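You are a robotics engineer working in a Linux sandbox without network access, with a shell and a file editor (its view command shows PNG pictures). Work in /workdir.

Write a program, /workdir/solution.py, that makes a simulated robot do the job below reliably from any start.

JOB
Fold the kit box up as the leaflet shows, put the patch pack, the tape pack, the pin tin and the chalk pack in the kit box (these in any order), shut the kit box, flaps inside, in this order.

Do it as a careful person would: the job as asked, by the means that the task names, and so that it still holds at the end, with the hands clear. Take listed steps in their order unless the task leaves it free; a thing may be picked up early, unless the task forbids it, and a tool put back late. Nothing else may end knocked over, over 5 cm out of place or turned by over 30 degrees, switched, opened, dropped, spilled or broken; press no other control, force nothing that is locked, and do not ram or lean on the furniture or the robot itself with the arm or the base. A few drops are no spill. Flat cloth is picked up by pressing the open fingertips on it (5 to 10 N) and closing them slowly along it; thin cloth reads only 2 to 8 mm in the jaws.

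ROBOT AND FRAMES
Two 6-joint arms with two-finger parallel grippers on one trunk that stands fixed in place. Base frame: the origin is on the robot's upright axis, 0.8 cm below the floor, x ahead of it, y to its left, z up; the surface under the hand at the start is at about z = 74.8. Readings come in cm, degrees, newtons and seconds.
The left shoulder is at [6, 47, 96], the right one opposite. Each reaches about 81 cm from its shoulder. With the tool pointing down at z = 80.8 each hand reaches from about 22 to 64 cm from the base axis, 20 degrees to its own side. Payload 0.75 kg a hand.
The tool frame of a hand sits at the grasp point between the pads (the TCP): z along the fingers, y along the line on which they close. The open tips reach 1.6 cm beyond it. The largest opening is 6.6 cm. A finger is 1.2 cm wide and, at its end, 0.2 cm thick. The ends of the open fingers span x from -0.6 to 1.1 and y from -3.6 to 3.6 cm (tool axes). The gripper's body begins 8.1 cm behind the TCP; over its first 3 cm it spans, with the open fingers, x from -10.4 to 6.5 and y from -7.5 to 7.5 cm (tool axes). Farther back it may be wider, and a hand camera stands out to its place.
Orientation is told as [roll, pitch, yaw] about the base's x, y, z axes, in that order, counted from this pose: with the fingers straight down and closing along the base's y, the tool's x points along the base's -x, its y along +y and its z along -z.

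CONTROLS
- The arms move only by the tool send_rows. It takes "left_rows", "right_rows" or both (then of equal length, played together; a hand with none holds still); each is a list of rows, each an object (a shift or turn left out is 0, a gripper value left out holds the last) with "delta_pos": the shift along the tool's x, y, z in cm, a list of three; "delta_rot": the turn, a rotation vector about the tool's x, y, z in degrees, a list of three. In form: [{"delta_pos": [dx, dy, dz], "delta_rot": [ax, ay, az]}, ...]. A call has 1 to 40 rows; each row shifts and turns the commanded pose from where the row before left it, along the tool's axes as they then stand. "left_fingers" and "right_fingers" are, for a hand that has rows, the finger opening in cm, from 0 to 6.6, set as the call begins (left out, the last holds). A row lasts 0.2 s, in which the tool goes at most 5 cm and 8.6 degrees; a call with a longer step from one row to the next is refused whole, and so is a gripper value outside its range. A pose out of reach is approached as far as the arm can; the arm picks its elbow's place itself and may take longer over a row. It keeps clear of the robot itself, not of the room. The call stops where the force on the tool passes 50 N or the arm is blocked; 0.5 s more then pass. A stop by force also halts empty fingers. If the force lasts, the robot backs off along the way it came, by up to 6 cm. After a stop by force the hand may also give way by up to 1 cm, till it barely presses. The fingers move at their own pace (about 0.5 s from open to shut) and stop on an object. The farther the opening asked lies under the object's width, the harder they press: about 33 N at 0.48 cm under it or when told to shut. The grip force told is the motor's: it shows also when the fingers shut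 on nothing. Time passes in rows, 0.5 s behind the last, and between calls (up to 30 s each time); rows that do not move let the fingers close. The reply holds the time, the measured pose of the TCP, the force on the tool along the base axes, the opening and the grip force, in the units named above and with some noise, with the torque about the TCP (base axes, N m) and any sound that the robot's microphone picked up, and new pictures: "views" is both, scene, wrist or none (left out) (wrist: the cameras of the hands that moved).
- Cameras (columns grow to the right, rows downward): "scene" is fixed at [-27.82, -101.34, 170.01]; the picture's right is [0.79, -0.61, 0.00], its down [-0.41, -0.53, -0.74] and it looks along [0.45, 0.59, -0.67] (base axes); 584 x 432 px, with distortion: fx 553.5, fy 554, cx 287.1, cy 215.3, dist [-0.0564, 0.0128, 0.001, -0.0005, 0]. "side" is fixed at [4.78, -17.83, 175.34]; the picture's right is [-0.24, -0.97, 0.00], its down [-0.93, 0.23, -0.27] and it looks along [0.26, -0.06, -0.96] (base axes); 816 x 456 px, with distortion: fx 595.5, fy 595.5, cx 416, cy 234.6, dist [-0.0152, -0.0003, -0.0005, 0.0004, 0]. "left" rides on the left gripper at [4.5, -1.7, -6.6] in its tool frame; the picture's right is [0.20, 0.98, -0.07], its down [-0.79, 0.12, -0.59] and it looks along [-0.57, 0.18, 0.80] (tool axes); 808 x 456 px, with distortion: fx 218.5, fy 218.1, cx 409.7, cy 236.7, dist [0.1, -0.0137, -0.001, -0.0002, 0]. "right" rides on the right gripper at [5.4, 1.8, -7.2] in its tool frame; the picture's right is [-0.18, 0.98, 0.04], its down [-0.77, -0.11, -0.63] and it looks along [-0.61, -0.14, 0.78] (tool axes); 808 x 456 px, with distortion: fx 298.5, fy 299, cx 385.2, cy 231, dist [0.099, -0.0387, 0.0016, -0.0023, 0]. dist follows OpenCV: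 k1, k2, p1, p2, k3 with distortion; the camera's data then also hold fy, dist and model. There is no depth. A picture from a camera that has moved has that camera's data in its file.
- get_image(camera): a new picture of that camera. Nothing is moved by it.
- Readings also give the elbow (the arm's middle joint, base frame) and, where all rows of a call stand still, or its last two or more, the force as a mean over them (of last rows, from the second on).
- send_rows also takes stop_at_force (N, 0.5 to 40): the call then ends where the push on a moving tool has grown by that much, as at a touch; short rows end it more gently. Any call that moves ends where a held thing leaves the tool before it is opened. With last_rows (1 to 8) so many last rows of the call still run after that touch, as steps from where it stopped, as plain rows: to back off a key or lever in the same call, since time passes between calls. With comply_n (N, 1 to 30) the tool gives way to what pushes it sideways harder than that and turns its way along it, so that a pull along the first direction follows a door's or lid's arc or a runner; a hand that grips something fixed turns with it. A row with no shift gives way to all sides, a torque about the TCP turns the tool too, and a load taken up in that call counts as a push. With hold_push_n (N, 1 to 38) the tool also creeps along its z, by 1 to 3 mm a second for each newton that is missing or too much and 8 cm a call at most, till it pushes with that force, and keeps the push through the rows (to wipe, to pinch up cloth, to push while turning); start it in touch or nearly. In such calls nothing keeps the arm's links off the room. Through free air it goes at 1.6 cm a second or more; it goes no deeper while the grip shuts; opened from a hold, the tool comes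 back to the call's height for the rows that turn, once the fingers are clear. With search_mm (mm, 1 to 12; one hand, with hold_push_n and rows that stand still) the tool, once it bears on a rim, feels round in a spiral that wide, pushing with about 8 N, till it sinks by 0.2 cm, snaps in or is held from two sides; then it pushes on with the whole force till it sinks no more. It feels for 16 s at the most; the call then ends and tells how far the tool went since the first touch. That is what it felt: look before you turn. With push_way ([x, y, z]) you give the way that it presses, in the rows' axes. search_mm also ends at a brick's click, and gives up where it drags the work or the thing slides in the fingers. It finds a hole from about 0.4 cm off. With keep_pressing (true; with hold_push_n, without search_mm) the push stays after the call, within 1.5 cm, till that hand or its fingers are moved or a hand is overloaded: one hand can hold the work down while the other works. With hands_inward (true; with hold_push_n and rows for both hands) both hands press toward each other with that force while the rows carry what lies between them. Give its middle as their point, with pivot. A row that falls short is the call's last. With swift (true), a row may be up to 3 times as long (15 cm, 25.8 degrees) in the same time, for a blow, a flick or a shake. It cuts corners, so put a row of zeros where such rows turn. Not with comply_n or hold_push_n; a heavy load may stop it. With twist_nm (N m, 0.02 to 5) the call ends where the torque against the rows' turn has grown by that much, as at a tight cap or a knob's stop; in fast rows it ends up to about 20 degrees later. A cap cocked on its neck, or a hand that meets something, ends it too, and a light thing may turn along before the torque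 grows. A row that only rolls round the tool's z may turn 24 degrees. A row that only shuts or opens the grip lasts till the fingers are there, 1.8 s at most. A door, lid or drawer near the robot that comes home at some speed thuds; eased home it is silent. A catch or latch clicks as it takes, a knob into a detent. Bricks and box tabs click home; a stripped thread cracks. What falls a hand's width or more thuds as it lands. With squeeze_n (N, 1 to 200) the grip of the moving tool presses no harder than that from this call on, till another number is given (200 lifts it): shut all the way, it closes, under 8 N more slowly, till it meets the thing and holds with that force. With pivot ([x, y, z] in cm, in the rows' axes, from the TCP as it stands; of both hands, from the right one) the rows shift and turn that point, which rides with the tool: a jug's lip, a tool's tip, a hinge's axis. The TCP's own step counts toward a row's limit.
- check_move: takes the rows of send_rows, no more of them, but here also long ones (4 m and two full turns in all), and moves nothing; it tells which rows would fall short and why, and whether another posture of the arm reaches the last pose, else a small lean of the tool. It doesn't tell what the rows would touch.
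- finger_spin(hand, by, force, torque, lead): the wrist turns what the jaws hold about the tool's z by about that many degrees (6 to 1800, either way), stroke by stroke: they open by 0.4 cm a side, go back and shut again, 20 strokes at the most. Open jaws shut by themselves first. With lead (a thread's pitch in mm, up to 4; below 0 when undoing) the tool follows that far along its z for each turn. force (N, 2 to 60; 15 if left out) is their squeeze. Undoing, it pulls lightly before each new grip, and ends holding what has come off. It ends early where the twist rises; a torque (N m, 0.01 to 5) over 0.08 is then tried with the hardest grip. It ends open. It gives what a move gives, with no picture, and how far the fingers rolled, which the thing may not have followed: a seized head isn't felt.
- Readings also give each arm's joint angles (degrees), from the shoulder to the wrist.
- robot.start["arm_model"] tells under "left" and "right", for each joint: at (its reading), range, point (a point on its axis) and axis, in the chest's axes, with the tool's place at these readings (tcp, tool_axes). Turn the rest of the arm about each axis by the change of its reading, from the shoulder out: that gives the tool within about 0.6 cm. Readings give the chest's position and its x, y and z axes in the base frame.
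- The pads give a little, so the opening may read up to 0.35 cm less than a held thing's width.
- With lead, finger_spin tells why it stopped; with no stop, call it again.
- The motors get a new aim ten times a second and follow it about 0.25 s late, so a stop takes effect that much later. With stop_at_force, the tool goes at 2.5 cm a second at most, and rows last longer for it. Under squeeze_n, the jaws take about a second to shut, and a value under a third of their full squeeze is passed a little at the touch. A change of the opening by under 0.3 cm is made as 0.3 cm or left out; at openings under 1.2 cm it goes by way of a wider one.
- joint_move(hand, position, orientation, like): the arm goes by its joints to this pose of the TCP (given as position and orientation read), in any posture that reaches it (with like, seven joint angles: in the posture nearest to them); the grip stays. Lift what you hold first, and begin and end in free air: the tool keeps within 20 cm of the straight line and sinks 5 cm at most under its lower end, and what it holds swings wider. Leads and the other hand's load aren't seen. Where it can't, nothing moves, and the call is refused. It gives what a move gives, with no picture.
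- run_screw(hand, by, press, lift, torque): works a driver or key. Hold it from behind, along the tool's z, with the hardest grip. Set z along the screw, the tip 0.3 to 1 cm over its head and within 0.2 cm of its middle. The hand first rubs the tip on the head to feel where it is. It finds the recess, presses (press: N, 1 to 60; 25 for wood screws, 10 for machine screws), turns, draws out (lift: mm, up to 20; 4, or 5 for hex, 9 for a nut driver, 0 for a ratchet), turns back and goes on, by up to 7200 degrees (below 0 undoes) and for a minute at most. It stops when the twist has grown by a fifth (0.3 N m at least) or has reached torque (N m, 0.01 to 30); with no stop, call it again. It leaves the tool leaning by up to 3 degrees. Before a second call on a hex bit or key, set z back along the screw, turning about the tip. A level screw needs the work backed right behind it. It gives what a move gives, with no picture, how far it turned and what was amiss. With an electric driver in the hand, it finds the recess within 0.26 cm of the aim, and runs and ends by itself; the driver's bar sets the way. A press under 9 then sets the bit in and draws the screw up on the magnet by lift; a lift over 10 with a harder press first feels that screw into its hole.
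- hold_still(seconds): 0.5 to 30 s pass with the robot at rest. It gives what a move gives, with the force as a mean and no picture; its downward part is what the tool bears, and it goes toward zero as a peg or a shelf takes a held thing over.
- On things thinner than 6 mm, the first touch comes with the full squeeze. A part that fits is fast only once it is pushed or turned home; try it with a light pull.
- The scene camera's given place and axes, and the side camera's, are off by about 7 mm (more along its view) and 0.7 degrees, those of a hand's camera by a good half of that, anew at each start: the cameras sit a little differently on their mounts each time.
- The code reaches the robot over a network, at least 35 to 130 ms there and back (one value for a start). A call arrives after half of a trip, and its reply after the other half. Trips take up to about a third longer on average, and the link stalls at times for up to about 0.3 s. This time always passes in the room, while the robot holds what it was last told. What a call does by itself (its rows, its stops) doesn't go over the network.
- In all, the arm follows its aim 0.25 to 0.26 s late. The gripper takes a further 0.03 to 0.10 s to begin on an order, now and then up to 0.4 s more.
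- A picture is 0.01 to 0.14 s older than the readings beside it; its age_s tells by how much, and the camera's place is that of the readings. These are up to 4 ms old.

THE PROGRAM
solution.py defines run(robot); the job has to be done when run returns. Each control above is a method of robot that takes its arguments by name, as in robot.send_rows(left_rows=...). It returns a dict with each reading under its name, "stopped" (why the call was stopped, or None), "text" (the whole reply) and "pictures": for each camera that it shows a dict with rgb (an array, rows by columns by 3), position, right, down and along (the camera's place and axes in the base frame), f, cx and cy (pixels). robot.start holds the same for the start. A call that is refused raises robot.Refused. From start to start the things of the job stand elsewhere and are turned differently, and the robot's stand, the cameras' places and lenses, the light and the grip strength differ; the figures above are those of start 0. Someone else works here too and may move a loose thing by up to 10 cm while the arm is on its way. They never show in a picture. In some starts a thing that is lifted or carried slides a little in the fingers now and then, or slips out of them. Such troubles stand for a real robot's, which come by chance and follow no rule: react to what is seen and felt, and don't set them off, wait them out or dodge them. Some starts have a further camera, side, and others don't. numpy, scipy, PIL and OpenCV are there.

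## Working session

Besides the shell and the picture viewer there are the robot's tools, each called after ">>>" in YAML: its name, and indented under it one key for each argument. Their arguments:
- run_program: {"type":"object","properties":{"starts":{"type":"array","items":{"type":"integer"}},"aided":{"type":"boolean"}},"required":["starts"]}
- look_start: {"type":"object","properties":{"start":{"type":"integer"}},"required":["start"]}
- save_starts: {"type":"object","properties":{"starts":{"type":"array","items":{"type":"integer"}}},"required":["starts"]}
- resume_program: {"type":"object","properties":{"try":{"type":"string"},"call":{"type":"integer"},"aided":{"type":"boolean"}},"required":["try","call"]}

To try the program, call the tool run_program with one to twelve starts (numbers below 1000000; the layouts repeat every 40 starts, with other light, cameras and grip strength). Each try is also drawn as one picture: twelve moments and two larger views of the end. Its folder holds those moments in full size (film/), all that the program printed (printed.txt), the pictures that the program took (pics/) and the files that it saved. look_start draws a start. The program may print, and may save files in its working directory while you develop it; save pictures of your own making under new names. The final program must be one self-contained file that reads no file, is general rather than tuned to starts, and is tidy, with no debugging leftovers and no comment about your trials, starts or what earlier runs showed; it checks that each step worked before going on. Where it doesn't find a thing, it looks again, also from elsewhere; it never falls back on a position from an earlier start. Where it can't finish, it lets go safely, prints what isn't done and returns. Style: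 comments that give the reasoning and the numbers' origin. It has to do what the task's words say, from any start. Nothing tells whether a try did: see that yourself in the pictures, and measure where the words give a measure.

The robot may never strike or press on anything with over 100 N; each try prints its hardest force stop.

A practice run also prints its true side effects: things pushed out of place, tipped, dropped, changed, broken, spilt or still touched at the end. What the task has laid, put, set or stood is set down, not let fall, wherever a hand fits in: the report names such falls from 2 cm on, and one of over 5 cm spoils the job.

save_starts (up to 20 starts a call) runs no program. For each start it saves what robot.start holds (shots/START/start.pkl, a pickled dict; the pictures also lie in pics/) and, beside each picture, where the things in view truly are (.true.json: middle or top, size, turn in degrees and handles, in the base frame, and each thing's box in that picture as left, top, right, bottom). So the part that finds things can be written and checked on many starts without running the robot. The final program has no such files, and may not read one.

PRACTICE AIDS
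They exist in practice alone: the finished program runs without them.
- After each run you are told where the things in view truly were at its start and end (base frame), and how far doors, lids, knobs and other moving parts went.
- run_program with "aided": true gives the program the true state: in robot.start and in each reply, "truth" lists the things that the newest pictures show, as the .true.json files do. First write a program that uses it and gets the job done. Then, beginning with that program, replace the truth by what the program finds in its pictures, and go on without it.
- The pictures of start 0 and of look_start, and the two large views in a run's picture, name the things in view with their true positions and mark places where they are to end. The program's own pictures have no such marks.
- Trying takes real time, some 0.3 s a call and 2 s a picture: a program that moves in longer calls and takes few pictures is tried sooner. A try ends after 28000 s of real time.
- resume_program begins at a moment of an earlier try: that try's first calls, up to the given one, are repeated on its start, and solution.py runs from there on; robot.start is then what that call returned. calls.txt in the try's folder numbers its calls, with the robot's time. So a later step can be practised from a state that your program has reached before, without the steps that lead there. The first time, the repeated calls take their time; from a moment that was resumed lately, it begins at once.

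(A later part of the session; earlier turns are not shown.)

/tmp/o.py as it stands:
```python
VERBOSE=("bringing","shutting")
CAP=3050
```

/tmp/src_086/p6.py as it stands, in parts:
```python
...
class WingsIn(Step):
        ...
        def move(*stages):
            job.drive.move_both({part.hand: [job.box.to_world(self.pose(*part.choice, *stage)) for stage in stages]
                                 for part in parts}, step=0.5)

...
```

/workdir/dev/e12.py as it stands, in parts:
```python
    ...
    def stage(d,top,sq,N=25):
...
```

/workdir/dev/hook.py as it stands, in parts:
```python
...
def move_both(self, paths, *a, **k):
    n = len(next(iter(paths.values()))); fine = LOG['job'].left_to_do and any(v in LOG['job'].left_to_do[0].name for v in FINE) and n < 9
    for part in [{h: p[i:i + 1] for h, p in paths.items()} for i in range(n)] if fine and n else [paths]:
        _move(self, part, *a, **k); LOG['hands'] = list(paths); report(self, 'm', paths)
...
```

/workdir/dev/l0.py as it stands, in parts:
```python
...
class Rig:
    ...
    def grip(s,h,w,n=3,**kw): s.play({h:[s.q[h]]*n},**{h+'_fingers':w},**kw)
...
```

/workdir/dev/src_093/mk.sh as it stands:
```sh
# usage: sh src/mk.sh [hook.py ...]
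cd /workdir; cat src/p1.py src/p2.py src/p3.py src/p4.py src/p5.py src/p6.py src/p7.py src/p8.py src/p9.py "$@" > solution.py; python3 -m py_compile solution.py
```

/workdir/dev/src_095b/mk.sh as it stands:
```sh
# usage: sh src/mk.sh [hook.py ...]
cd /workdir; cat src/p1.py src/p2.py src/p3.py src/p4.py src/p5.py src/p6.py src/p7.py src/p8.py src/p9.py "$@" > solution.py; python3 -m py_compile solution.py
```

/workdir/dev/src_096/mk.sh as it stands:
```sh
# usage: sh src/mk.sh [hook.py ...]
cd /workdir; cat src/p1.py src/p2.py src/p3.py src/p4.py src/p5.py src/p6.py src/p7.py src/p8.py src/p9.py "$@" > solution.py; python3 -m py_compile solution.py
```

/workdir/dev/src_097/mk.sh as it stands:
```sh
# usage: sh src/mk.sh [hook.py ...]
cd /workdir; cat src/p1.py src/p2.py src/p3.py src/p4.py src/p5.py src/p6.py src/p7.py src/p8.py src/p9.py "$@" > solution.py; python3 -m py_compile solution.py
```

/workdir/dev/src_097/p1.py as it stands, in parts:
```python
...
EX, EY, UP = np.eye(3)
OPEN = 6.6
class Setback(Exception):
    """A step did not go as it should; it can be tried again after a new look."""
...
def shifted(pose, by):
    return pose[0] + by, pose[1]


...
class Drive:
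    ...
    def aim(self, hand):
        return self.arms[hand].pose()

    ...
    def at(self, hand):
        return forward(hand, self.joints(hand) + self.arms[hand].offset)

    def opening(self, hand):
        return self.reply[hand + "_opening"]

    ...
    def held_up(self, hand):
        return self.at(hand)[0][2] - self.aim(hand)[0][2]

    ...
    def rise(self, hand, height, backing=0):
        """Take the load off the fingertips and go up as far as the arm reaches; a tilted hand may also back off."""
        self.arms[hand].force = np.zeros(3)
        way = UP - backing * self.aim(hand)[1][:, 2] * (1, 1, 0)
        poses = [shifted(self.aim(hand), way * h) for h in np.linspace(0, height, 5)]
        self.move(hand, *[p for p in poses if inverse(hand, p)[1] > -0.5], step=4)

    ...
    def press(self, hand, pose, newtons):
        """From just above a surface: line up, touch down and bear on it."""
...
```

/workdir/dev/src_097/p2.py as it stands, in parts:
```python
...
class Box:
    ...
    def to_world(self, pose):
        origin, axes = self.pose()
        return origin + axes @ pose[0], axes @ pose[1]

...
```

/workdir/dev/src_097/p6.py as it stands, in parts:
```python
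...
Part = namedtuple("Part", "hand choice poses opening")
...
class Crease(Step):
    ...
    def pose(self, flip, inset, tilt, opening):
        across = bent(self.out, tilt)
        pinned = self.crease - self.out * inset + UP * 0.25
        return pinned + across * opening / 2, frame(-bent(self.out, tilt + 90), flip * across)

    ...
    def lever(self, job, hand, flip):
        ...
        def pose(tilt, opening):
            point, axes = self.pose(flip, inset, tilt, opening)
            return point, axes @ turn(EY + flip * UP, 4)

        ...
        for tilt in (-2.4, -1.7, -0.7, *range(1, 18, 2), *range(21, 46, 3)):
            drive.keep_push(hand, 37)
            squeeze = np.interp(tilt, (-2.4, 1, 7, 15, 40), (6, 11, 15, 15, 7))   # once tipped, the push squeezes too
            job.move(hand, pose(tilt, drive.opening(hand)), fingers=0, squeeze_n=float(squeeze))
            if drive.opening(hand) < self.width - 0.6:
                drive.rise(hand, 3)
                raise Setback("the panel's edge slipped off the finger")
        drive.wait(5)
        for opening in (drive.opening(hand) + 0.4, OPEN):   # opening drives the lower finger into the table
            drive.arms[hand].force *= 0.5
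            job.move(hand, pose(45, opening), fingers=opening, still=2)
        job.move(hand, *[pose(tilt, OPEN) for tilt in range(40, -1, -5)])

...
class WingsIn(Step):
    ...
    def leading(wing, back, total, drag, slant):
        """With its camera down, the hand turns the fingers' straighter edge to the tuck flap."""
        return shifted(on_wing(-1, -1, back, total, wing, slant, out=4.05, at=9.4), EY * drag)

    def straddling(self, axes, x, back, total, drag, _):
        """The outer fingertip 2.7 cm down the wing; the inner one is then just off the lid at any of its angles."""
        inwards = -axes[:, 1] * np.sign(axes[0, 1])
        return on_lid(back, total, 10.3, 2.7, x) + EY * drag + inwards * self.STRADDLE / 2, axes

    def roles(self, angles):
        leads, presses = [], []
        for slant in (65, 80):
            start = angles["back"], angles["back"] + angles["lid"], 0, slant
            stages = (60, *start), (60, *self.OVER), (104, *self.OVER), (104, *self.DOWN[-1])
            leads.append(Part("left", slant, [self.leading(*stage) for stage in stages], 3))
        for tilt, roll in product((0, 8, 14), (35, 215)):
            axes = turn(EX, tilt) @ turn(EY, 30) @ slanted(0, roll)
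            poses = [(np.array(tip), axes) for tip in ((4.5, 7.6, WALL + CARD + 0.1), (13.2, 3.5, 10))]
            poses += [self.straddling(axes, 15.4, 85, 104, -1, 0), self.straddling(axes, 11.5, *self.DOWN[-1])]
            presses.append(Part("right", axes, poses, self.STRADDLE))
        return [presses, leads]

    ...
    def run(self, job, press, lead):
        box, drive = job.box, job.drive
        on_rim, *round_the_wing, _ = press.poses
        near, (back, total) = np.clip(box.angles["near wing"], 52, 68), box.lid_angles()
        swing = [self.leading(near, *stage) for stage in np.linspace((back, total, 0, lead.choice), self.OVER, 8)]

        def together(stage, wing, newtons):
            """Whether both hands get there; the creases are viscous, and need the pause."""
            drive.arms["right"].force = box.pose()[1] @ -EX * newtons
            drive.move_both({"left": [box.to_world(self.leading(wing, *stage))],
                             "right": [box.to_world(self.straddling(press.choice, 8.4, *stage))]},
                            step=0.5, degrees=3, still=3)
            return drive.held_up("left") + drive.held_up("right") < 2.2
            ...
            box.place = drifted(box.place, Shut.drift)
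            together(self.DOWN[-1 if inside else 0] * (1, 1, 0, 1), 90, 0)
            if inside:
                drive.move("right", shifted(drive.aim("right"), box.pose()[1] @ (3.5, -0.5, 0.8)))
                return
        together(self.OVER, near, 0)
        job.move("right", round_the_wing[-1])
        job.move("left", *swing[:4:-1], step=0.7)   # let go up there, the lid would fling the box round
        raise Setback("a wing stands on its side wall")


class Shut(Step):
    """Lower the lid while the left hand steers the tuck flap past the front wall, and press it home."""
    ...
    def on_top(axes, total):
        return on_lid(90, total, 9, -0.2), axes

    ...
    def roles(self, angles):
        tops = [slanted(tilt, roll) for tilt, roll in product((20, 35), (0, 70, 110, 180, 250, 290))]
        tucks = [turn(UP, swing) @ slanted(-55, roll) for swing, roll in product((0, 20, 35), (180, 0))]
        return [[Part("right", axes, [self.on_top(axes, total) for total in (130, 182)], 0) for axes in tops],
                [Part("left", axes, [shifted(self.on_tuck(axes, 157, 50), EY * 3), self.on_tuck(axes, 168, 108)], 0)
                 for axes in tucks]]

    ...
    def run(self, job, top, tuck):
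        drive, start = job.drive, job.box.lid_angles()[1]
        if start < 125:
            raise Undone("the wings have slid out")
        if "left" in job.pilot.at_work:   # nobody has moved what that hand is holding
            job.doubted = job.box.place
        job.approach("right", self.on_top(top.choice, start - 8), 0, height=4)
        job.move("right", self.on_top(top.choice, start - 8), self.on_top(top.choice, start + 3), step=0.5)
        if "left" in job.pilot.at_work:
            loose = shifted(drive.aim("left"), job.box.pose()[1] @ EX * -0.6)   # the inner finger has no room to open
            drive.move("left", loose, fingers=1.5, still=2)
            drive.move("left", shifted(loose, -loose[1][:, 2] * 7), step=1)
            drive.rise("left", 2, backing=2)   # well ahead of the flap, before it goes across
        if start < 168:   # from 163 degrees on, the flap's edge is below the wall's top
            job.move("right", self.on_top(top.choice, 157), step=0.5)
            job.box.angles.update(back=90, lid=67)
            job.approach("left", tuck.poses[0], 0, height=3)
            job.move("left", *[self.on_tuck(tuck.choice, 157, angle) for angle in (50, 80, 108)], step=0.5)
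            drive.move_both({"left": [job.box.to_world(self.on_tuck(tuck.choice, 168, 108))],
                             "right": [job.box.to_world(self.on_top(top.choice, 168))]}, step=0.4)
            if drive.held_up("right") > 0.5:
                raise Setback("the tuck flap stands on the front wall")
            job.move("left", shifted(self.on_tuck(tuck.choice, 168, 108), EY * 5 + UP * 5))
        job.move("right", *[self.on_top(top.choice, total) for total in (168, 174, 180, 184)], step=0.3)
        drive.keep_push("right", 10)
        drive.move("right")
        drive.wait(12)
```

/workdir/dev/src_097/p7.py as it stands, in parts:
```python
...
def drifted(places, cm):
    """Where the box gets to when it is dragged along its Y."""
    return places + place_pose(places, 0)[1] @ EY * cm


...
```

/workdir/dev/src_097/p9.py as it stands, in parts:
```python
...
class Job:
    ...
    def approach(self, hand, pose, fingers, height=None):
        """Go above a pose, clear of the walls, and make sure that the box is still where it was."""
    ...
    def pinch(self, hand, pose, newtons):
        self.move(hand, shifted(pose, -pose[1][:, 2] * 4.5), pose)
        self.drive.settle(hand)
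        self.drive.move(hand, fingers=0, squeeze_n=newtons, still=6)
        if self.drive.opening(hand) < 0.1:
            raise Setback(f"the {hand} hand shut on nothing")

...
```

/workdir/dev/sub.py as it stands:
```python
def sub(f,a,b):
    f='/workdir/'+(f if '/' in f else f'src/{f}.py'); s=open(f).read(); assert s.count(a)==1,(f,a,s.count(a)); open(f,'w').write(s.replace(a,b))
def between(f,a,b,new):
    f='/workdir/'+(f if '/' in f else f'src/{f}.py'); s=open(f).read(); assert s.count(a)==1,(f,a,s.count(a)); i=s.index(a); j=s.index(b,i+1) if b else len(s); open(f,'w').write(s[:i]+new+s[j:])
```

```bash
cd /workdir; for r in 230 215 229 224; do echo == $r; sh dev/sm.sh 097_start$r shutting | cut -c1-130; done; sed -n 1,142p src/p2.py
```

```text
== 230
shutting the lid
[2334] look .33 [39.9 -3.7 -34.7] d[.3 .6 -.2] ba=90(90) li=92(92) | B[.2 -.6 0] y0 t0 tin2.0
[2334] look .14 [39.9 -3.7 -34.6] d[.4 .6 -.1] ba=69(90) li=14(92) | B[.2 -.7 0] y0 t0 tin2.0
[2364] look .39 [39.8 -3.8 -34.6] d[.3 .5 -.1] ba=91(90?) li=91(92) | B[.2 -.5 0] y0 t0 tin2.0
[2364] look .23 [40 -3.5 -35.8] d[.4 .8 -1.3] ba=48(90?) li=17(92) | B[.3 -.8 0] y0 t0 tin2.0
[2364] look6 .39 [39.8 -3.8 -34.6] d[.3 .5 0] ba=91(90?) li=91(92) | B[.2 -.5 0] y0 t0 tin2.0
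[2364] look6 .24 [40 -3.5 -35.9] d[.4 .8 -1.4] ba=48(90?) li=17(92) | B[.3 -.8 0] y0 t0 tin2.0
[2364] look13 .39 [39.8 -3.8 -34.6] d[.3 .5 0] ba=91(90?) li=91(92) | B[.2 -.5 0] y0 t0 tin2.0
[2364] look13 .11 [40.5 -5.1 -20] d[1 -.8 14.6] ba=90(90?) li=88(92) | B[-1.1 .5 0] y-15 t0 tin2.0
The kit box is folded, packed and shut.
sim 2417 real 2671 MB 422
== 215
shutting the lid
[2599] look .44 [39.6 -6.4 -36.4] d[.7 .7 .1] ba=92(90) li=92(92) | B[.4 .3 .3] y0 t0 tin2.0
[2599] look .37 [39.7 -6.4 -36.8] d[.8 .7 -.3] ba=91(90) li=87(92) | B[.4 .2 .3] y0 t0 tin2.0
[2624] look .41 [39.5 -6.5 -36] d[.6 .6 .5] ba=93(90?) li=89(92) | B[.5 .4 .3] y0 t0 tin2.0
[2624] look .24 [39.7 -6.3 -36.9] d[.8 .8 -.4] ba=42(90?) li=22(92) | B[.4 .2 .3] y0 t0 tin2.0
[2624] look6 .40 [39.5 -6.5 -36] d[.6 .6 .5] ba=93(90?) li=89(92) | B[.5 .4 .3] y0 t0 tin2.0
[2624] look6 .28 [39.5 -6.5 -35.8] d[.6 .6 .8] ba=85(90?) li=22(92) | B[.4 .4 .3] y-1 t0 tin2.0
[2624] look13 .42 [39.5 -6.4 -36.1] d[.6 .6 .4] ba=93(90?) li=88(92) | B[.5 .4 .3] y0 t0 tin2.0
[2624] look13 .30 [39.6 -6.3 -36.8] d[.8 .7 -.2] ba=68(90?) li=2(92) | B[.4 .2 .3] y0 t0 tin2.0
The kit box is folded, packed and shut.
sim 2675 real 2977 MB 422
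== 229
shutting the lid
[2273] look .44 [39.9 -3.7 -34.8] d[.4 .7 -.3] ba=91(89?) li=91(93) | B[.1 0 0] y0 t0 tin2.0
[2273] look .33 [39.9 -3.6 -35.5] d[.4 .8 -.9] ba=71(89?) li=27(93) | B[.2 -.1 0] y1 t0 tin2.0
[2303] look .34 [39.9 -3.7 -34.9] d[.4 .7 -.3] ba=91(89) li=87(93) | B[.1 0 0] y0 t0 tin2.0
[2303] look .21 [40 -3.5 -34.2] d[.4 .9 .4] ba=54(89) li=4(93) | B[.2 -.2 0] y0 t0 tin2.0
[2303] look6 .34 [39.9 -3.7 -34.9] d[.4 .7 -.3] ba=91(89) li=87(93) | B[.1 0 0] y0 t0 tin2.0
[2303] look6 .20 [40 -3.5 -34.1] d[.4 .9 .5] ba=54(89) li=4(93) | B[.1 -.2 0] y0 t0 tin2.0
[2303] look13 .34 [39.9 -3.7 -34.9] d[.4 .7 -.4] ba=91(89) li=87(93) | B[.1 0 0] y0 t0 tin2.0
[2303] look13 .20 [40 -3.5 -34.1] d[.4 .9 .4] ba=54(89) li=4(93) | B[.1 -.2 0] y0 t0 tin2.0
The kit box is folded, packed and shut.
sim 2355 real 2676 MB 421
== 224
shutting the lid
[2341] look .43 [38.8 -4.7 -34.9] d[-.1 -.1 -.3] ba=92(90) li=89(92) | B[.1 .1 .1] y0 t0 tin2.3
[2341] look .14 [39.1 -4.3 -35.1] d[.1 .2 -.6] ba=54(90) li=13(92) | B[.1 -.3 .1] y0 t0 tin2.3
[2370] look .44 [39.1 -4.3 -35.1] d[.1 .2 -.5] ba=88(90?) li=93(92) | B[.1 -.3 .1] y0 t0 tin2.3
[2370] look .43 [39.1 -4.3 -35.1] d[.1 .2 -.5] ba=88(90?) li=93(92) | B[.1 -.3 .1] y0 t0 tin2.3
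[2370] look6 .44 [39.1 -4.3 -35.1] d[.1 .2 -.5] ba=88(90?) li=93(92) | B[.1 -.3 .1] y0 t0 tin2.3
[2370] look6 .43 [39.1 -4.3 -35.1] d[.1 .2 -.5] ba=88(90?) li=93(92) | B[.1 -.3 .1] y0 t0 tin2.3
[2370] look13 .44 [39.1 -4.3 -35.1] d[.1 .2 -.5] ba=88(90?) li=93(92) | B[.1 -.3 .1] y0 t0 tin2.3
[2370] look13 .43 [39.1 -4.3 -35.1] d[.1 .2 -.5] ba=88(90?) li=93(92) | B[.1 -.3 .1] y0 t0 tin2.3
The kit box is folded, packed and shut.
sim 2423 real 2704 MB 421
# ---------------------------------------------------------------- the box

CARD = 0.3   # thickness; every crease turns about the middle of it
WALL = 5.3   # height of all four walls

# A panel hangs on its parent by a crease that lies `at` cm from the middle in direction
# `out`. The outlines are the die-cut of the flat blank, measured in top views.
Panel = namedtuple("Panel", "parent out at width outline")


def die_cut():
    def mirrored(*half):
        return list(half) + [(-x, y) for x, y in half[::-1]]

    panels = {
        "floor": Panel(None, EY, 0, 0, mirrored((8.65, -8.16), (8.65, 8.16))),
        "front": Panel("floor", EY, 8.16, WALL, mirrored((8.7, 8.16), (8.7, 13.46))),
        "rim": Panel("front", EY, 13.46, 0.68, mirrored((8.4, 13.46), (8.4, 14.14))),
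        "inner": Panel("rim", EY, 14.14, 5.06, mirrored((8.4, 14.14), (8.05, 19.2))),
        "back": Panel("floor", -EY, 8.16, WALL, mirrored((8.55, -13.45), (8.55, -8.16))),
        "lid": Panel("back", -EY, 13.45, 15.35, mirrored((8.2, -28.8), (8.2, -13.45))),
        "tuck": Panel("lid", -EY, 28.8, 4.5, mirrored((6.5, -33.3), (7.6, -28.8)))}
    ear = [(8.95, 7.85), (13.75, 7.85), (13.75, 11.9), (12.7, 13.8), (8.95, 13.8)]
    wing = [(8.2, -14.1), (9.0, -14.4), (10.2, -15.4), (11.5, -17.1), (12.6, -19.0),
            (12.6, -26.4), (8.2, -28.1)]
    side = [(8.65, -7.85), (13.95, -7.85), (13.95, 7.85), (8.65, 7.85)]
    tab = [(3.1, 19.2), (6.4, 19.2), (6.3, 19.5), (3.2, 19.5)]
    for name, s in (("far", 1), ("near", -1)):
        wall = name + " side"
        panels[wall] = Panel("floor", s * EX, 8.65, WALL, np.multiply(side, (s, 1)))
        panels[name + " front ear"] = Panel(wall, EY, 7.81, 6.0, np.multiply(ear, (s, 1)))
        panels[name + " back ear"] = Panel(wall, -EY, 7.81, 6.0, np.multiply(ear, (s, -1)))
        panels[name + " wing"] = Panel("lid", s * EX, 8.2, 4.4, np.multiply(wing, (s, 1)))
        panels[name + " tab"] = Panel("inner", EY, 19.2, 0.3, np.multiply(tab, (s, 1)))
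    return panels


PANELS = die_cut()


def hangs_on(name, creases):
    """Whether a panel moves with one of these creases."""
    return name is not None and (name in creases or hangs_on(PANELS[name].parent, creases))


def panel_sides(outline):
    """Start, end and outward normal of each side of a convex outline."""
    starts = np.column_stack([outline, np.zeros(len(outline))])
    ends = np.roll(starts, -1, axis=0)
    normals = unit(np.cross(ends - starts, UP))
    outward = np.sign(np.sum(normals * (starts - starts.mean(axis=0)), axis=1))
    return starts, ends, normals * outward[:, None]


SIDES = [panel_sides(panel.outline) for panel in PANELS.values()]


def edge_samples(spacing=0.7):
    """Along both faces of every panel's rim: panel number, point, rim normal, face normal."""
    rows = []
    for number, sides in enumerate(SIDES):
        for start, end, normal in zip(*sides):
            count = round(norm(end - start) / spacing)
            for i, face in product(range(count), (1, -1)):
                point = start + (end - start) * (i + 0.5) / count + UP * CARD * (face > 0)
                rows.append((number, point, normal, UP * face))
    return [np.array(column) for column in zip(*rows)]


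EDGE_PANEL, EDGE_POINT, EDGE_NORMAL, EDGE_FACE = edge_samples()


def panel_poses(angles):
    """For each panel, the pose that takes points of the flat blank into the box frame."""
    poses = {None: (np.zeros(3), np.eye(3))}
    for name, panel in PANELS.items():
        crease = panel.out * panel.at + UP * CARD / 2
        bend = turn([panel.out[1], -panel.out[0], 0], angles[name])
        point, axes = poses[panel.parent]
        poses[name] = point + axes @ (crease - bend @ crease), axes @ bend
    del poses[None]
    return poses


def folded_edges(angles):
    """The edge samples of the folded card in the box frame: points, rim and face normals."""
    points, axes = (np.array(part)[EDGE_PANEL] for part in zip(*panel_poses(angles).values()))
    at, normal, face = (np.einsum("nij,nj->ni", axes, v) for v in (EDGE_POINT, EDGE_NORMAL, EDGE_FACE))
    return points + at, normal, face


def card_cloud(angles):
    """Points all over the folded card (rims, and two rings inside them), for clearances."""
    points = folded_edges(angles)[0]
    middles = np.array([points[EDGE_PANEL == n].mean(axis=0) for n in range(len(PANELS))])[EDGE_PANEL]
    return np.vstack([points[::4], (0.3 * middles + 0.7 * points)[::8], (0.7 * middles + 0.3 * points)[::16]])


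def first_card_hit(angles, eye, points):
    """Where the rays from eye through points first meet card (1 = at the point, inf = never)."""
    first = np.full(len(points), np.inf)
    for (origin, axes), (starts, _, normals) in zip(panel_poses(angles).values(), SIDES):
        source, rays = (eye - origin) @ axes, (points - eye) @ axes
        t = (CARD / 2 - source[2]) / (rays[:, 2] + 1e-12)
        inside = ((source + rays * t[:, None]) @ normals.T <= np.sum(starts * normals, axis=1)).all(axis=1)
        first = np.where(inside & (t > 0), np.minimum(first, t), first)
    return first


def place_pose(place, table):
    """Pose of the box frame for a place (x, y, turn) or an array of places."""
    place = np.asarray(place, float)
    point = place.copy()
    point[..., 2] = table
    return point, about(2, np.radians(place[..., 2]))


class Box:
    """What is known of the box: where it lies and how far each crease is bent."""

    def __init__(self, table):
        self.table = table
        self.place = None
        self.angles = dict.fromkeys(PANELS, 0.0)
        self.locked = False   # whether the inner wall's tabs have clicked and were pressed home

    def pose(self):
        return place_pose(self.place, self.table)

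    def lid_angles(self):
        """The back wall's angle and the lid's, both counted from the table."""
        return np.cumsum([self.angles["back"], self.angles["lid"]])

    def to_world(self, pose):
        origin, axes = self.pose()
        return origin + axes @ pose[0], axes @ pose[1]

    def to_box(self, points):
        origin, axes = self.pose()
        return (points - origin) @ axes
```

```bash
cd /workdir; for r in 219 220 229 228; do echo == $r; grep -B5 -A3 "at 5[01] N" runs/097_start$r/log.txt | cut -c1-175; done; echo; grep -A48 -m1 "folding up the far side" runs/097_start230/log.txt | tail -22 | cut -c1-150
```

```text
== 219
      m r [10.1  0.1  2.1] e[0.1 0.1 0. ] F[ 9 -1 32] w5.67/7 t-37.7 fs=46
      m r [10.   0.1  2.2] e[0.1 0.1 0.1] F[10  2 34] w5.62/6 t-40.8 fs=50
      m r [9.9 0.1 2.3] e[0.1 0.1 0.1] F[10  1 35] w5.58/5 t-43.5 fs=53
      w r [9.8 0.1 2.3] e[0.1 0.1 0.1] F[ 9  0 36] w5.58/5 t-43.6 
      m r [9.8 0.1 2.3] e[-0.   0.1 -0. ] F[ 2 -2 23] w5.58/0 t-44.1 fs=27
  the move was stopped in row 2 (right hand): the force on the tool passed its limit at 50 N (the readings are from after the stop); the commanded pose is now the measured one
      m r [ 9.9 -0.1  8.6] e[-0.2 -0.2 -0.4] F[ 0 -1 -3] w6.16/0 t-44.3 
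   [301] look 0.94 [ 35.8 -14.4 -16. ] d[-0.  0.  0.] fs=28(27) |
      m r [10.4 -0.2  0.8] e[-0.1 -0.2 -0.1] F[0 0 2] w6.56/0 t-0.0 
== 220
      m r [10.3 -0.1  1.8] e[ 0.3 -0.1 -0.1] F[ 5 -1 36] w5.68/7 t-35.3 fs=44
      m r [10.2 -0.1  1.9] e[ 0.3 -0.1 -0.1] F[ 6 -1 36] w5.65/6 t-38.1 fs=47
      m r [10.1 -0.1  2.1] e[ 0.3 -0.1 -0.1] F[ 7  0 33] w5.60/5 t-41.4 fs=50
      m r [10.  -0.1  2.2] e[ 0.2 -0.1 -0. ] F[ 8 -1 31] w5.54/7 t-44.3 fs=54
      w r [ 9.9 -0.1  2.2] e[ 0.2 -0.1 -0. ] F[ 5 -1 32] w5.54/7 t-44.3 
  the move was stopped in row 2 (right hand): the force on the tool passed its limit at 50 N (the readings are from after the stop); the commanded pose is now the measured one
      m r [ 9.9 -0.2  8.4] e[-0.1 -0.1 -0.6] F[ 1  1 -3] w5.94/0 t-44.1 fs=28
   [517] look 0.91 [ 40.7 -17.6   0.6] d[-0.3 -0.1  0.2] fs=27(28) |
      m r [10.4 -0.1  0.9] e[-0.1 -0.1 -0.1] F[2 1 2] w6.55/0 t-0.0 
== 229
      m r [10.2 -0.1  2. ] e[ 0.3 -0.1  0. ] F[ 7  0 35] w5.44/7 t-38.1 fs=44
      m r [10.1 -0.1  2.1] e[ 0.3 -0.1  0. ] F[ 9  0 30] w5.41/7 t-41.0 fs=48
      m r [10.  -0.1  2.2] e[ 0.3 -0.1  0. ] F[ 9  0 33] w5.41/6 t-44.0 fs=51
      w r [ 9.9 -0.1  2.2] e[ 0.3 -0.1  0. ] F[ 8 -1 34] w5.41/6 t-44.1 
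      m r [10.  -0.1  2.2] e[ 0.2 -0.1 -0.1] F[ 3  0 23] w5.51/0 t-44.4 fs=26
  the move was stopped in row 2 (right hand): the force on the tool passed its limit at 50 N (the readings are from after the stop); the commanded pose is now the measured one
      m r [10.  -0.1  8.4] e[-0.1  0.  -0.6] F[ 1  0 -4] w5.92/0 t-44.4 
   [537] look 0.84 [ 35.8 -18.   -1. ] d[-0.1  0.  -0.3] fs=26(26) |
      m r [10.5 -0.1  0.9] e[-0.1 -0.1 -0. ] F[0 1 2] w6.60/0 t-0.0 
== 228
      m r [10.8 -0.   0.3] e[-0.2 -0.   0.1] F[ 0 -4 28] w6.18/5 t1.2 
      m r [10.8 -0.   0.2] e[-0.  -0.   0.1] F[ 2 -3 27] w6.18/5 t2.0 
      m r [10.9  0.   0.2] e[0.1 0.  0.2] F[-1 -6 28] w6.06/1 t2.7 
      m r [10.9  0.   0.2] e[0.1 0.  0.2] F[ 1 -3 30] w6.06/1 t2.7 
      m r [10.9  0.   0.2] e[0.1 0.  0.1] F[-3 -4 34] w6.06/1 t2.6 
  the move was stopped in row 1 (right hand): the force on the tool passed its limit at 51 N (the readings are from after the stop); the commanded pose is now the measured one
      m r [10.9 -0.   0.3] e[-0.1 -0.   0. ] F[-4 -2  0] w6.60/0 t2.5 
      m r [10.9 -0.1  8.6] e[-0.1 -0.1 -0.4] F[ 1  1 -2] w6.60/0 t2.8 
   [312] look 0.92 [ 39.7 -18.1   3. ] d[-0.1 -0.1  0.2] fs=1(0) |

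      m r [11.1 -0.1  0.6] e[ 0.5 -0.1  0.1] F[ 9  1 38] w5.67/11 t-4.6 fs=7
      m r [11.1 -0.1  0.7] e[ 0.5 -0.1  0.1] F[ 9  2 38] w5.65/14 t-6.3 
      m r [11.1 -0.1  0.8] e[ 0.5 -0.1  0.1] F[11  2 36] w5.65/15 t-8.3 fs=12
      m r [11.1 -0.1  0.9] e[ 0.5 -0.1  0.1] F[ 9  0 37] w5.63/14 t-10.5 
      m r [11.  -0.1  1. ] e[ 0.5 -0.1  0.1] F[ 9  1 37] w5.61/13 t-12.6 fs=16
      m r [11.  -0.1  1.1] e[ 0.5 -0.1  0.1] F[ 8  0 39] w5.59/13 t-14.4 
      m r [11.  -0.1  1.2] e[ 0.5 -0.1  0.1] F[ 9  0 37] w5.59/13 t-16.5 fs=20
      m r [10.9 -0.1  1.4] e[ 0.5 -0.1  0.1] F[ 8  1 36] w5.56/12 t-20.3 fs=25
      m r [10.8 -0.1  1.5] e[ 0.5 -0.1  0.1] F[ 8  1 37] w5.52/11 t-23.5 fs=28
      m r [10.7 -0.1  1.6] e[ 0.5 -0.1  0.1] F[ 8  1 38] w5.50/10 t-26.4 fs=31
      m r [10.7 -0.1  1.8] e[ 0.5 -0.1  0.1] F[ 6 -2 40] w5.48/9 t-29.5 fs=35
      m r [10.6 -0.1  1.9] e[ 0.5 -0.1  0.1] F[ 8  0 37] w5.46/8 t-32.4 fs=38
      m r [10.4 -0.1  2. ] e[ 0.5 -0.1  0.2] F[ 8 -2 29] w5.44/8 t-35.2 fs=41
      m r [10.2 -0.1  2.1] e[ 0.4 -0.1  0.1] F[ 8 -1 32] w5.42/8 t-37.9 fs=44
      m r [10.1 -0.1  2.2] e[ 0.3 -0.1  0.2] F[ 8 -1 34] w5.40/7 t-41.1 fs=47
      m r [10.  -0.1  2.3] e[ 0.3 -0.1  0.2] F[ 8 -3 37] w5.35/5 t-43.9 fs=50
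      w r [10.  -0.1  2.3] e[ 0.3 -0.1  0.2] F[ 8 -2 38] w5.35/5 t-44.0 
      m r [ 9.9 -0.1  2.4] e[ 0.2 -0.1  0.1] F[ 4  1 23] w5.46/0 t-44.7 fs=25
      m r [10.1  0.   2.7] e[0.  0.  0.1] F[ 2 -2 15] w6.36/0 t-44.7 
      m r [11.1  0.1  0.4] e[0.  0.1 0.1] F[ 2  0 14] w6.51/0 t-0.4 
      m r [11.  -0.1  9. ] e[-0.  -0.1  0. ] F[ 0  0 -2] w6.57/0 t-0.1 
   [316] look 0.85 [ 32.5 -15.9  -8.2] d[-0.4  0.1 -0.1] fs=29(25) |
```

```bash
cd /workdir; cat > /tmp/e.py <<'EOF'
exec(open('/workdir/dev/sub.py').read())
sub('p6','''        for opening in (drive.opening(hand) + 0.4, OPEN):   # opening drives the lower finger into the table
            drive.arms[hand].force *= 0.5
            job.move(hand, pose(45, opening), fingers=opening, still=2)
''','''        for opening, share in ((drive.opening(hand) + 0.4, 0.65), (OPEN, 0.5)):
            drive.arms[hand].force *= share   # ease off first: opening drives the lower finger into the table
            job.move(hand, pose(45, opening))
            drive.move(hand, fingers=opening, still=2)
''')
sub('p6','''            poses += [self.straddling(axes, 15.4, 85, 104, -1, 0), self.straddling(axes, 11.5, *self.DOWN[-1])]
            presses.append(Part("right", axes, poses, self.STRADDLE))
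''','''            poses += [self.straddling(axes, x, 85, 104, -4, 0) for x in (15.4, 10.3)]   # behind a lid that lags
            presses.append(Part("right", axes, poses + [self.straddling(axes, 11.5, *self.DOWN[-1])], self.STRADDLE))
''')
between('p6','''        swing = [self.leading(near, *stage) for stage in np.linspace((back, total, 0, lead.choice), self.OVER, 8)]''','''        raise Setback("a wing stands on its side wall")''',
'''        grip = self.leading(near, back, total, 0, np.interp(total, (47, self.OVER[1]), (lead.choice, self.OVER[3])))
        straight = back, back + 3, 0, lead.choice   # a lid that has kept a bend would let the back wall sink
        swing = [self.leading(near, *stage) for stage in np.linspace(straight, self.OVER, 8)]

        def together(stage, wing, newtons):
            """Returns by how much the hands are held back; the creases are viscous, and need the pause."""
            outwards = box.pose()[1] @ EX
            drive.arms["right"].force = -outwards * newtons
            drive.move_both({"left": [box.to_world(self.leading(wing, *stage))],
                             "right": [box.to_world(self.straddling(press.choice, 8.4, *stage))]},
                            step=0.5, degrees=3, still=3)
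            held_out = (drive.at("right")[0] - drive.aim("right")[0]) @ outwards
            return drive.held_up("left") + drive.held_up("right") + 2 * max(0, held_out)

        def lower(stage, wing, newtons):
            """At the last stages the tuck flap's corner bears on the inner finger, so the pinch has to slip."""
            lag = together(stage, wing, newtons)
            if lag > 1 and stage[3] < 40:
                drive.move("left", squeeze_n=7)
                lag = together(stage, wing, newtons)
            return lag < 2.2

        job.press("right", on_rim, 0, 22)
        job.approach("left", shifted(grip, -grip[1][:, 2] * 4.5), 4, height=3)
        job.pinch("left", grip, 18)
        job.move("left", *swing, step=0.7)
        drive.rise("right", 3)
        astride = self.straddling(press.choice, 10.3, 85, 104, -0.5, 0)
        job.move("right", *round_the_wing, astride, fingers=self.STRADDLE, step=1.5)
        together(self.OVER, 78, 2)
        for squeeze in ((100, 4), (107, 5.5)):   # side walls that lean in let a wing pass only if it is past square
            inside = all(lower(stage, *squeeze) for stage in self.DOWN)
            box.place = drifted(box.place, Shut.drift)
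            together(self.DOWN[-1 if inside else 0] * (1, 1, 0, 1), 90, 0)
            if inside:
                drive.move("right", shifted(drive.aim("right"), box.pose()[1] @ (3.5, -0.5, 0.8)))
                return
        together(self.OVER, near, 0)
        job.move("right", *round_the_wing[:0:-1])
        job.move("left", *swing[:4:-1], step=0.7)   # let go up there, the lid would fling the box round
''')
sub('p6','''            job.move("right", self.on_top(top.choice, 157), step=0.5)
''','''            for total in (max(start, 147), 157):
                job.move("right", self.on_top(top.choice, min(total, 157)), step=0.5)
                if drive.held_up("right") > 0.9:
                    raise Setback("a wing stands on its side wall")
''')
s=open('src/p6.py').read().replace("168, 108)","168, 114)").replace("(50, 80, 108)","(50, 80, 114)"); open('src/p6.py','w').write(s)
EOF
python3 /tmp/e.py; sed -n '/^class WingsIn/,$p' src/p6.py | sed -n '48,175p'; sh src/mk.sh /tmp/o.py dev/hook.py; python3 dev/t34.py 097_start228 097_start201 | cut -c1-200
```

```text
    def run(self, job, press, lead):
        box, drive = job.box, job.drive
        on_rim, *round_the_wing, _ = press.poses
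        near, (back, total) = np.clip(box.angles["near wing"], 52, 68), box.lid_angles()
        grip = self.leading(near, back, total, 0, np.interp(total, (47, self.OVER[1]), (lead.choice, self.OVER[3])))
        straight = back, back + 3, 0, lead.choice   # a lid that has kept a bend would let the back wall sink
        swing = [self.leading(near, *stage) for stage in np.linspace(straight, self.OVER, 8)]

        def together(stage, wing, newtons):
            """Returns by how much the hands are held back; the creases are viscous, and need the pause."""
            outwards = box.pose()[1] @ EX
            drive.arms["right"].force = -outwards * newtons
            drive.move_both({"left": [box.to_world(self.leading(wing, *stage))],
                             "right": [box.to_world(self.straddling(press.choice, 8.4, *stage))]},
                            step=0.5, degrees=3, still=3)
            held_out = (drive.at("right")[0] - drive.aim("right")[0]) @ outwards
            return drive.held_up("left") + drive.held_up("right") + 2 * max(0, held_out)

        def lower(stage, wing, newtons):
            """At the last stages the tuck flap's corner bears on the inner finger, so the pinch has to slip."""
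            lag = together(stage, wing, newtons)
            if lag > 1 and stage[3] < 40:
                drive.move("left", squeeze_n=7)
                lag = together(stage, wing, newtons)
            return lag < 2.2

        job.press("right", on_rim, 0, 22)
        job.approach("left", shifted(grip, -grip[1][:, 2] * 4.5), 4, height=3)
        job.pinch("left", grip, 18)
        job.move("left", *swing, step=0.7)
        drive.rise("right", 3)
        astride = self.straddling(press.choice, 10.3, 85, 104, -0.5, 0)
        job.move("right", *round_the_wing, astride, fingers=self.STRADDLE, step=1.5)
        together(self.OVER, 78, 2)
        for squeeze in ((100, 4), (107, 5.5)):   # side walls that lean in let a wing pass only if it is past square
            inside = all(lower(stage, *squeeze) for stage in self.DOWN)
            box.place = drifted(box.place, Shut.drift)
            together(self.DOWN[-1 if inside else 0] * (1, 1, 0, 1), 90, 0)
            if inside:
                drive.move("right", shifted(drive.aim("right"), box.pose()[1] @ (3.5, -0.5, 0.8)))
                return
        together(self.OVER, near, 0)
        job.move("right", *round_the_wing[:0:-1])
        job.move("left", *swing[:4:-1], step=0.7)   # let go up there, the lid would fling the box round
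        raise Setback("a wing stands on its side wall")


class Shut(Step):
    """Lower the lid while the left hand steers the tuck flap past the front wall, and press it home."""
    name, slant, drift = "shutting the lid", 55, 2
    result = peak = {"back": 89, "lid": 91}
    scans, sprung = WingsIn.scans[:1], WingsIn.sprung

    @staticmethod
    def on_top(axes, total):
        return on_lid(90, total, 9, -0.2), axes

    @staticmethod
    def on_tuck(axes, total, tuck):
        """Half a finger's thickness makes 12 degrees at the middle of the flap."""
        return on_lid(90, total, 15.35 + 2.45 * cos(tuck - 12), 2.45 * sin(tuck - 12)), axes

    def roles(self, angles):
        tops = [slanted(tilt, roll) for tilt, roll in product((20, 35), (0, 70, 110, 180, 250, 290))]
        tucks = [turn(UP, swing) @ slanted(-55, roll) for swing, roll in product((0, 20, 35), (180, 0))]
        return [[Part("right", axes, [self.on_top(axes, total) for total in (130, 182)], 0) for axes in tops],
                [Part("left", axes, [shifted(self.on_tuck(axes, 157, 50), EY * 3), self.on_tuck(axes, 168, 114)], 0)
                 for axes in tucks]]

    def shortfall(self, scene):
        return 177 - scene.box.lid_angles()[1]

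    def run(self, job, top, tuck):
        drive, start = job.drive, job.box.lid_angles()[1]
        if start < 125:
            raise Undone("the wings have slid out")
        if "left" in job.pilot.at_work:   # nobody has moved what that hand is holding
            job.doubted = job.box.place
        job.approach("right", self.on_top(top.choice, start - 8), 0, height=4)
        job.move("right", self.on_top(top.choice, start - 8), self.on_top(top.choice, start + 3), step=0.5)
        if "left" in job.pilot.at_work:
            loose = shifted(drive.aim("left"), job.box.pose()[1] @ EX * -0.6)   # the inner finger has no room to open
            drive.move("left", loose, fingers=1.5, still=2)
            drive.move("left", shifted(loose, -loose[1][:, 2] * 7), step=1)
            drive.rise("left", 2, backing=2)   # well ahead of the flap, before it goes across
        if start < 168:   # from 163 degrees on, the flap's edge is below the wall's top
            for total in (max(start, 147), 157):
                job.move("right", self.on_top(top.choice, min(total, 157)), step=0.5)
                if drive.held_up("right") > 0.9:
                    raise Setback("a wing stands on its side wall")
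            job.box.angles.update(back=90, lid=67)
            job.approach("left", tuck.poses[0], 0, height=3)
            job.move("left", *[self.on_tuck(tuck.choice, 157, angle) for angle in (50, 80, 114)], step=0.5)
            drive.move_both({"left": [job.box.to_world(self.on_tuck(tuck.choice, 168, 114))],
                             "right": [job.box.to_world(self.on_top(top.choice, 168))]}, step=0.4)
            if drive.held_up("right") > 0.5:
                raise Setback("the tuck flap stands on the front wall")
            job.move("left", shifted(self.on_tuck(tuck.choice, 168, 114), EY * 5 + UP * 5))
        job.move("right", *[self.on_top(top.choice, total) for total in (168, 174, 180, 184)], step=0.3)
        drive.keep_push("right", 10)
        drive.move("right")
        drive.wait(12)


097_start228 [ 38.   -6.  -37.5] 4.8 65 [5.25 2.56 3.7  1.7 ] [ 2.55  3.07 10.62 11.71  5.71] [0. 0.] shut 0.0
097_start201 [ 36.   -8.  -37.5] 9.4 65 [5.11 1.34 3.34 1.4 ] [ 3.    4.11 10.85 11.91  6.03] [0. 0.] shut 0.0
{'name': 'kit box inside', 'top': [39.7, -17.9, 74.6], 'size': [14.6, 12.6], 'yaw': -177.0, 't': 279.1}
```

```bash
cd /workdir; cat > /tmp/e.py <<'EOF'
exec(open('/workdir/dev/sub.py').read())
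sub('p6','''            for total in (max(start, 147), 157):
                job.move("right", self.on_top(top.choice, min(total, 157)), step=0.5)
''','''            for total in ((start + 157) / 2, 157):
                job.move("right", self.on_top(top.choice, total), step=0.5)
''')
EOF
python3 /tmp/e.py; printf 'VERBOSE=("bringing","shutting")\nCAP=3200\n' > /tmp/o.py; sh src/mk.sh /tmp/o.py dev/hook.py; cp -r src dev/src_098; timeout 200 sh dev/dry.sh 097_start231 | tail -5 | cut -c1-300
```

```text
231 t1312 cpu29 <nesi>M(40,-18,7) <baea>ta:L3>30,33 M(40,2,0) <thli>M(38,2,15) <tapa>L2 <piti>L1 <papa>L2 <chpa>L1 <wiin>M(36,-8,-37) <thli>
```

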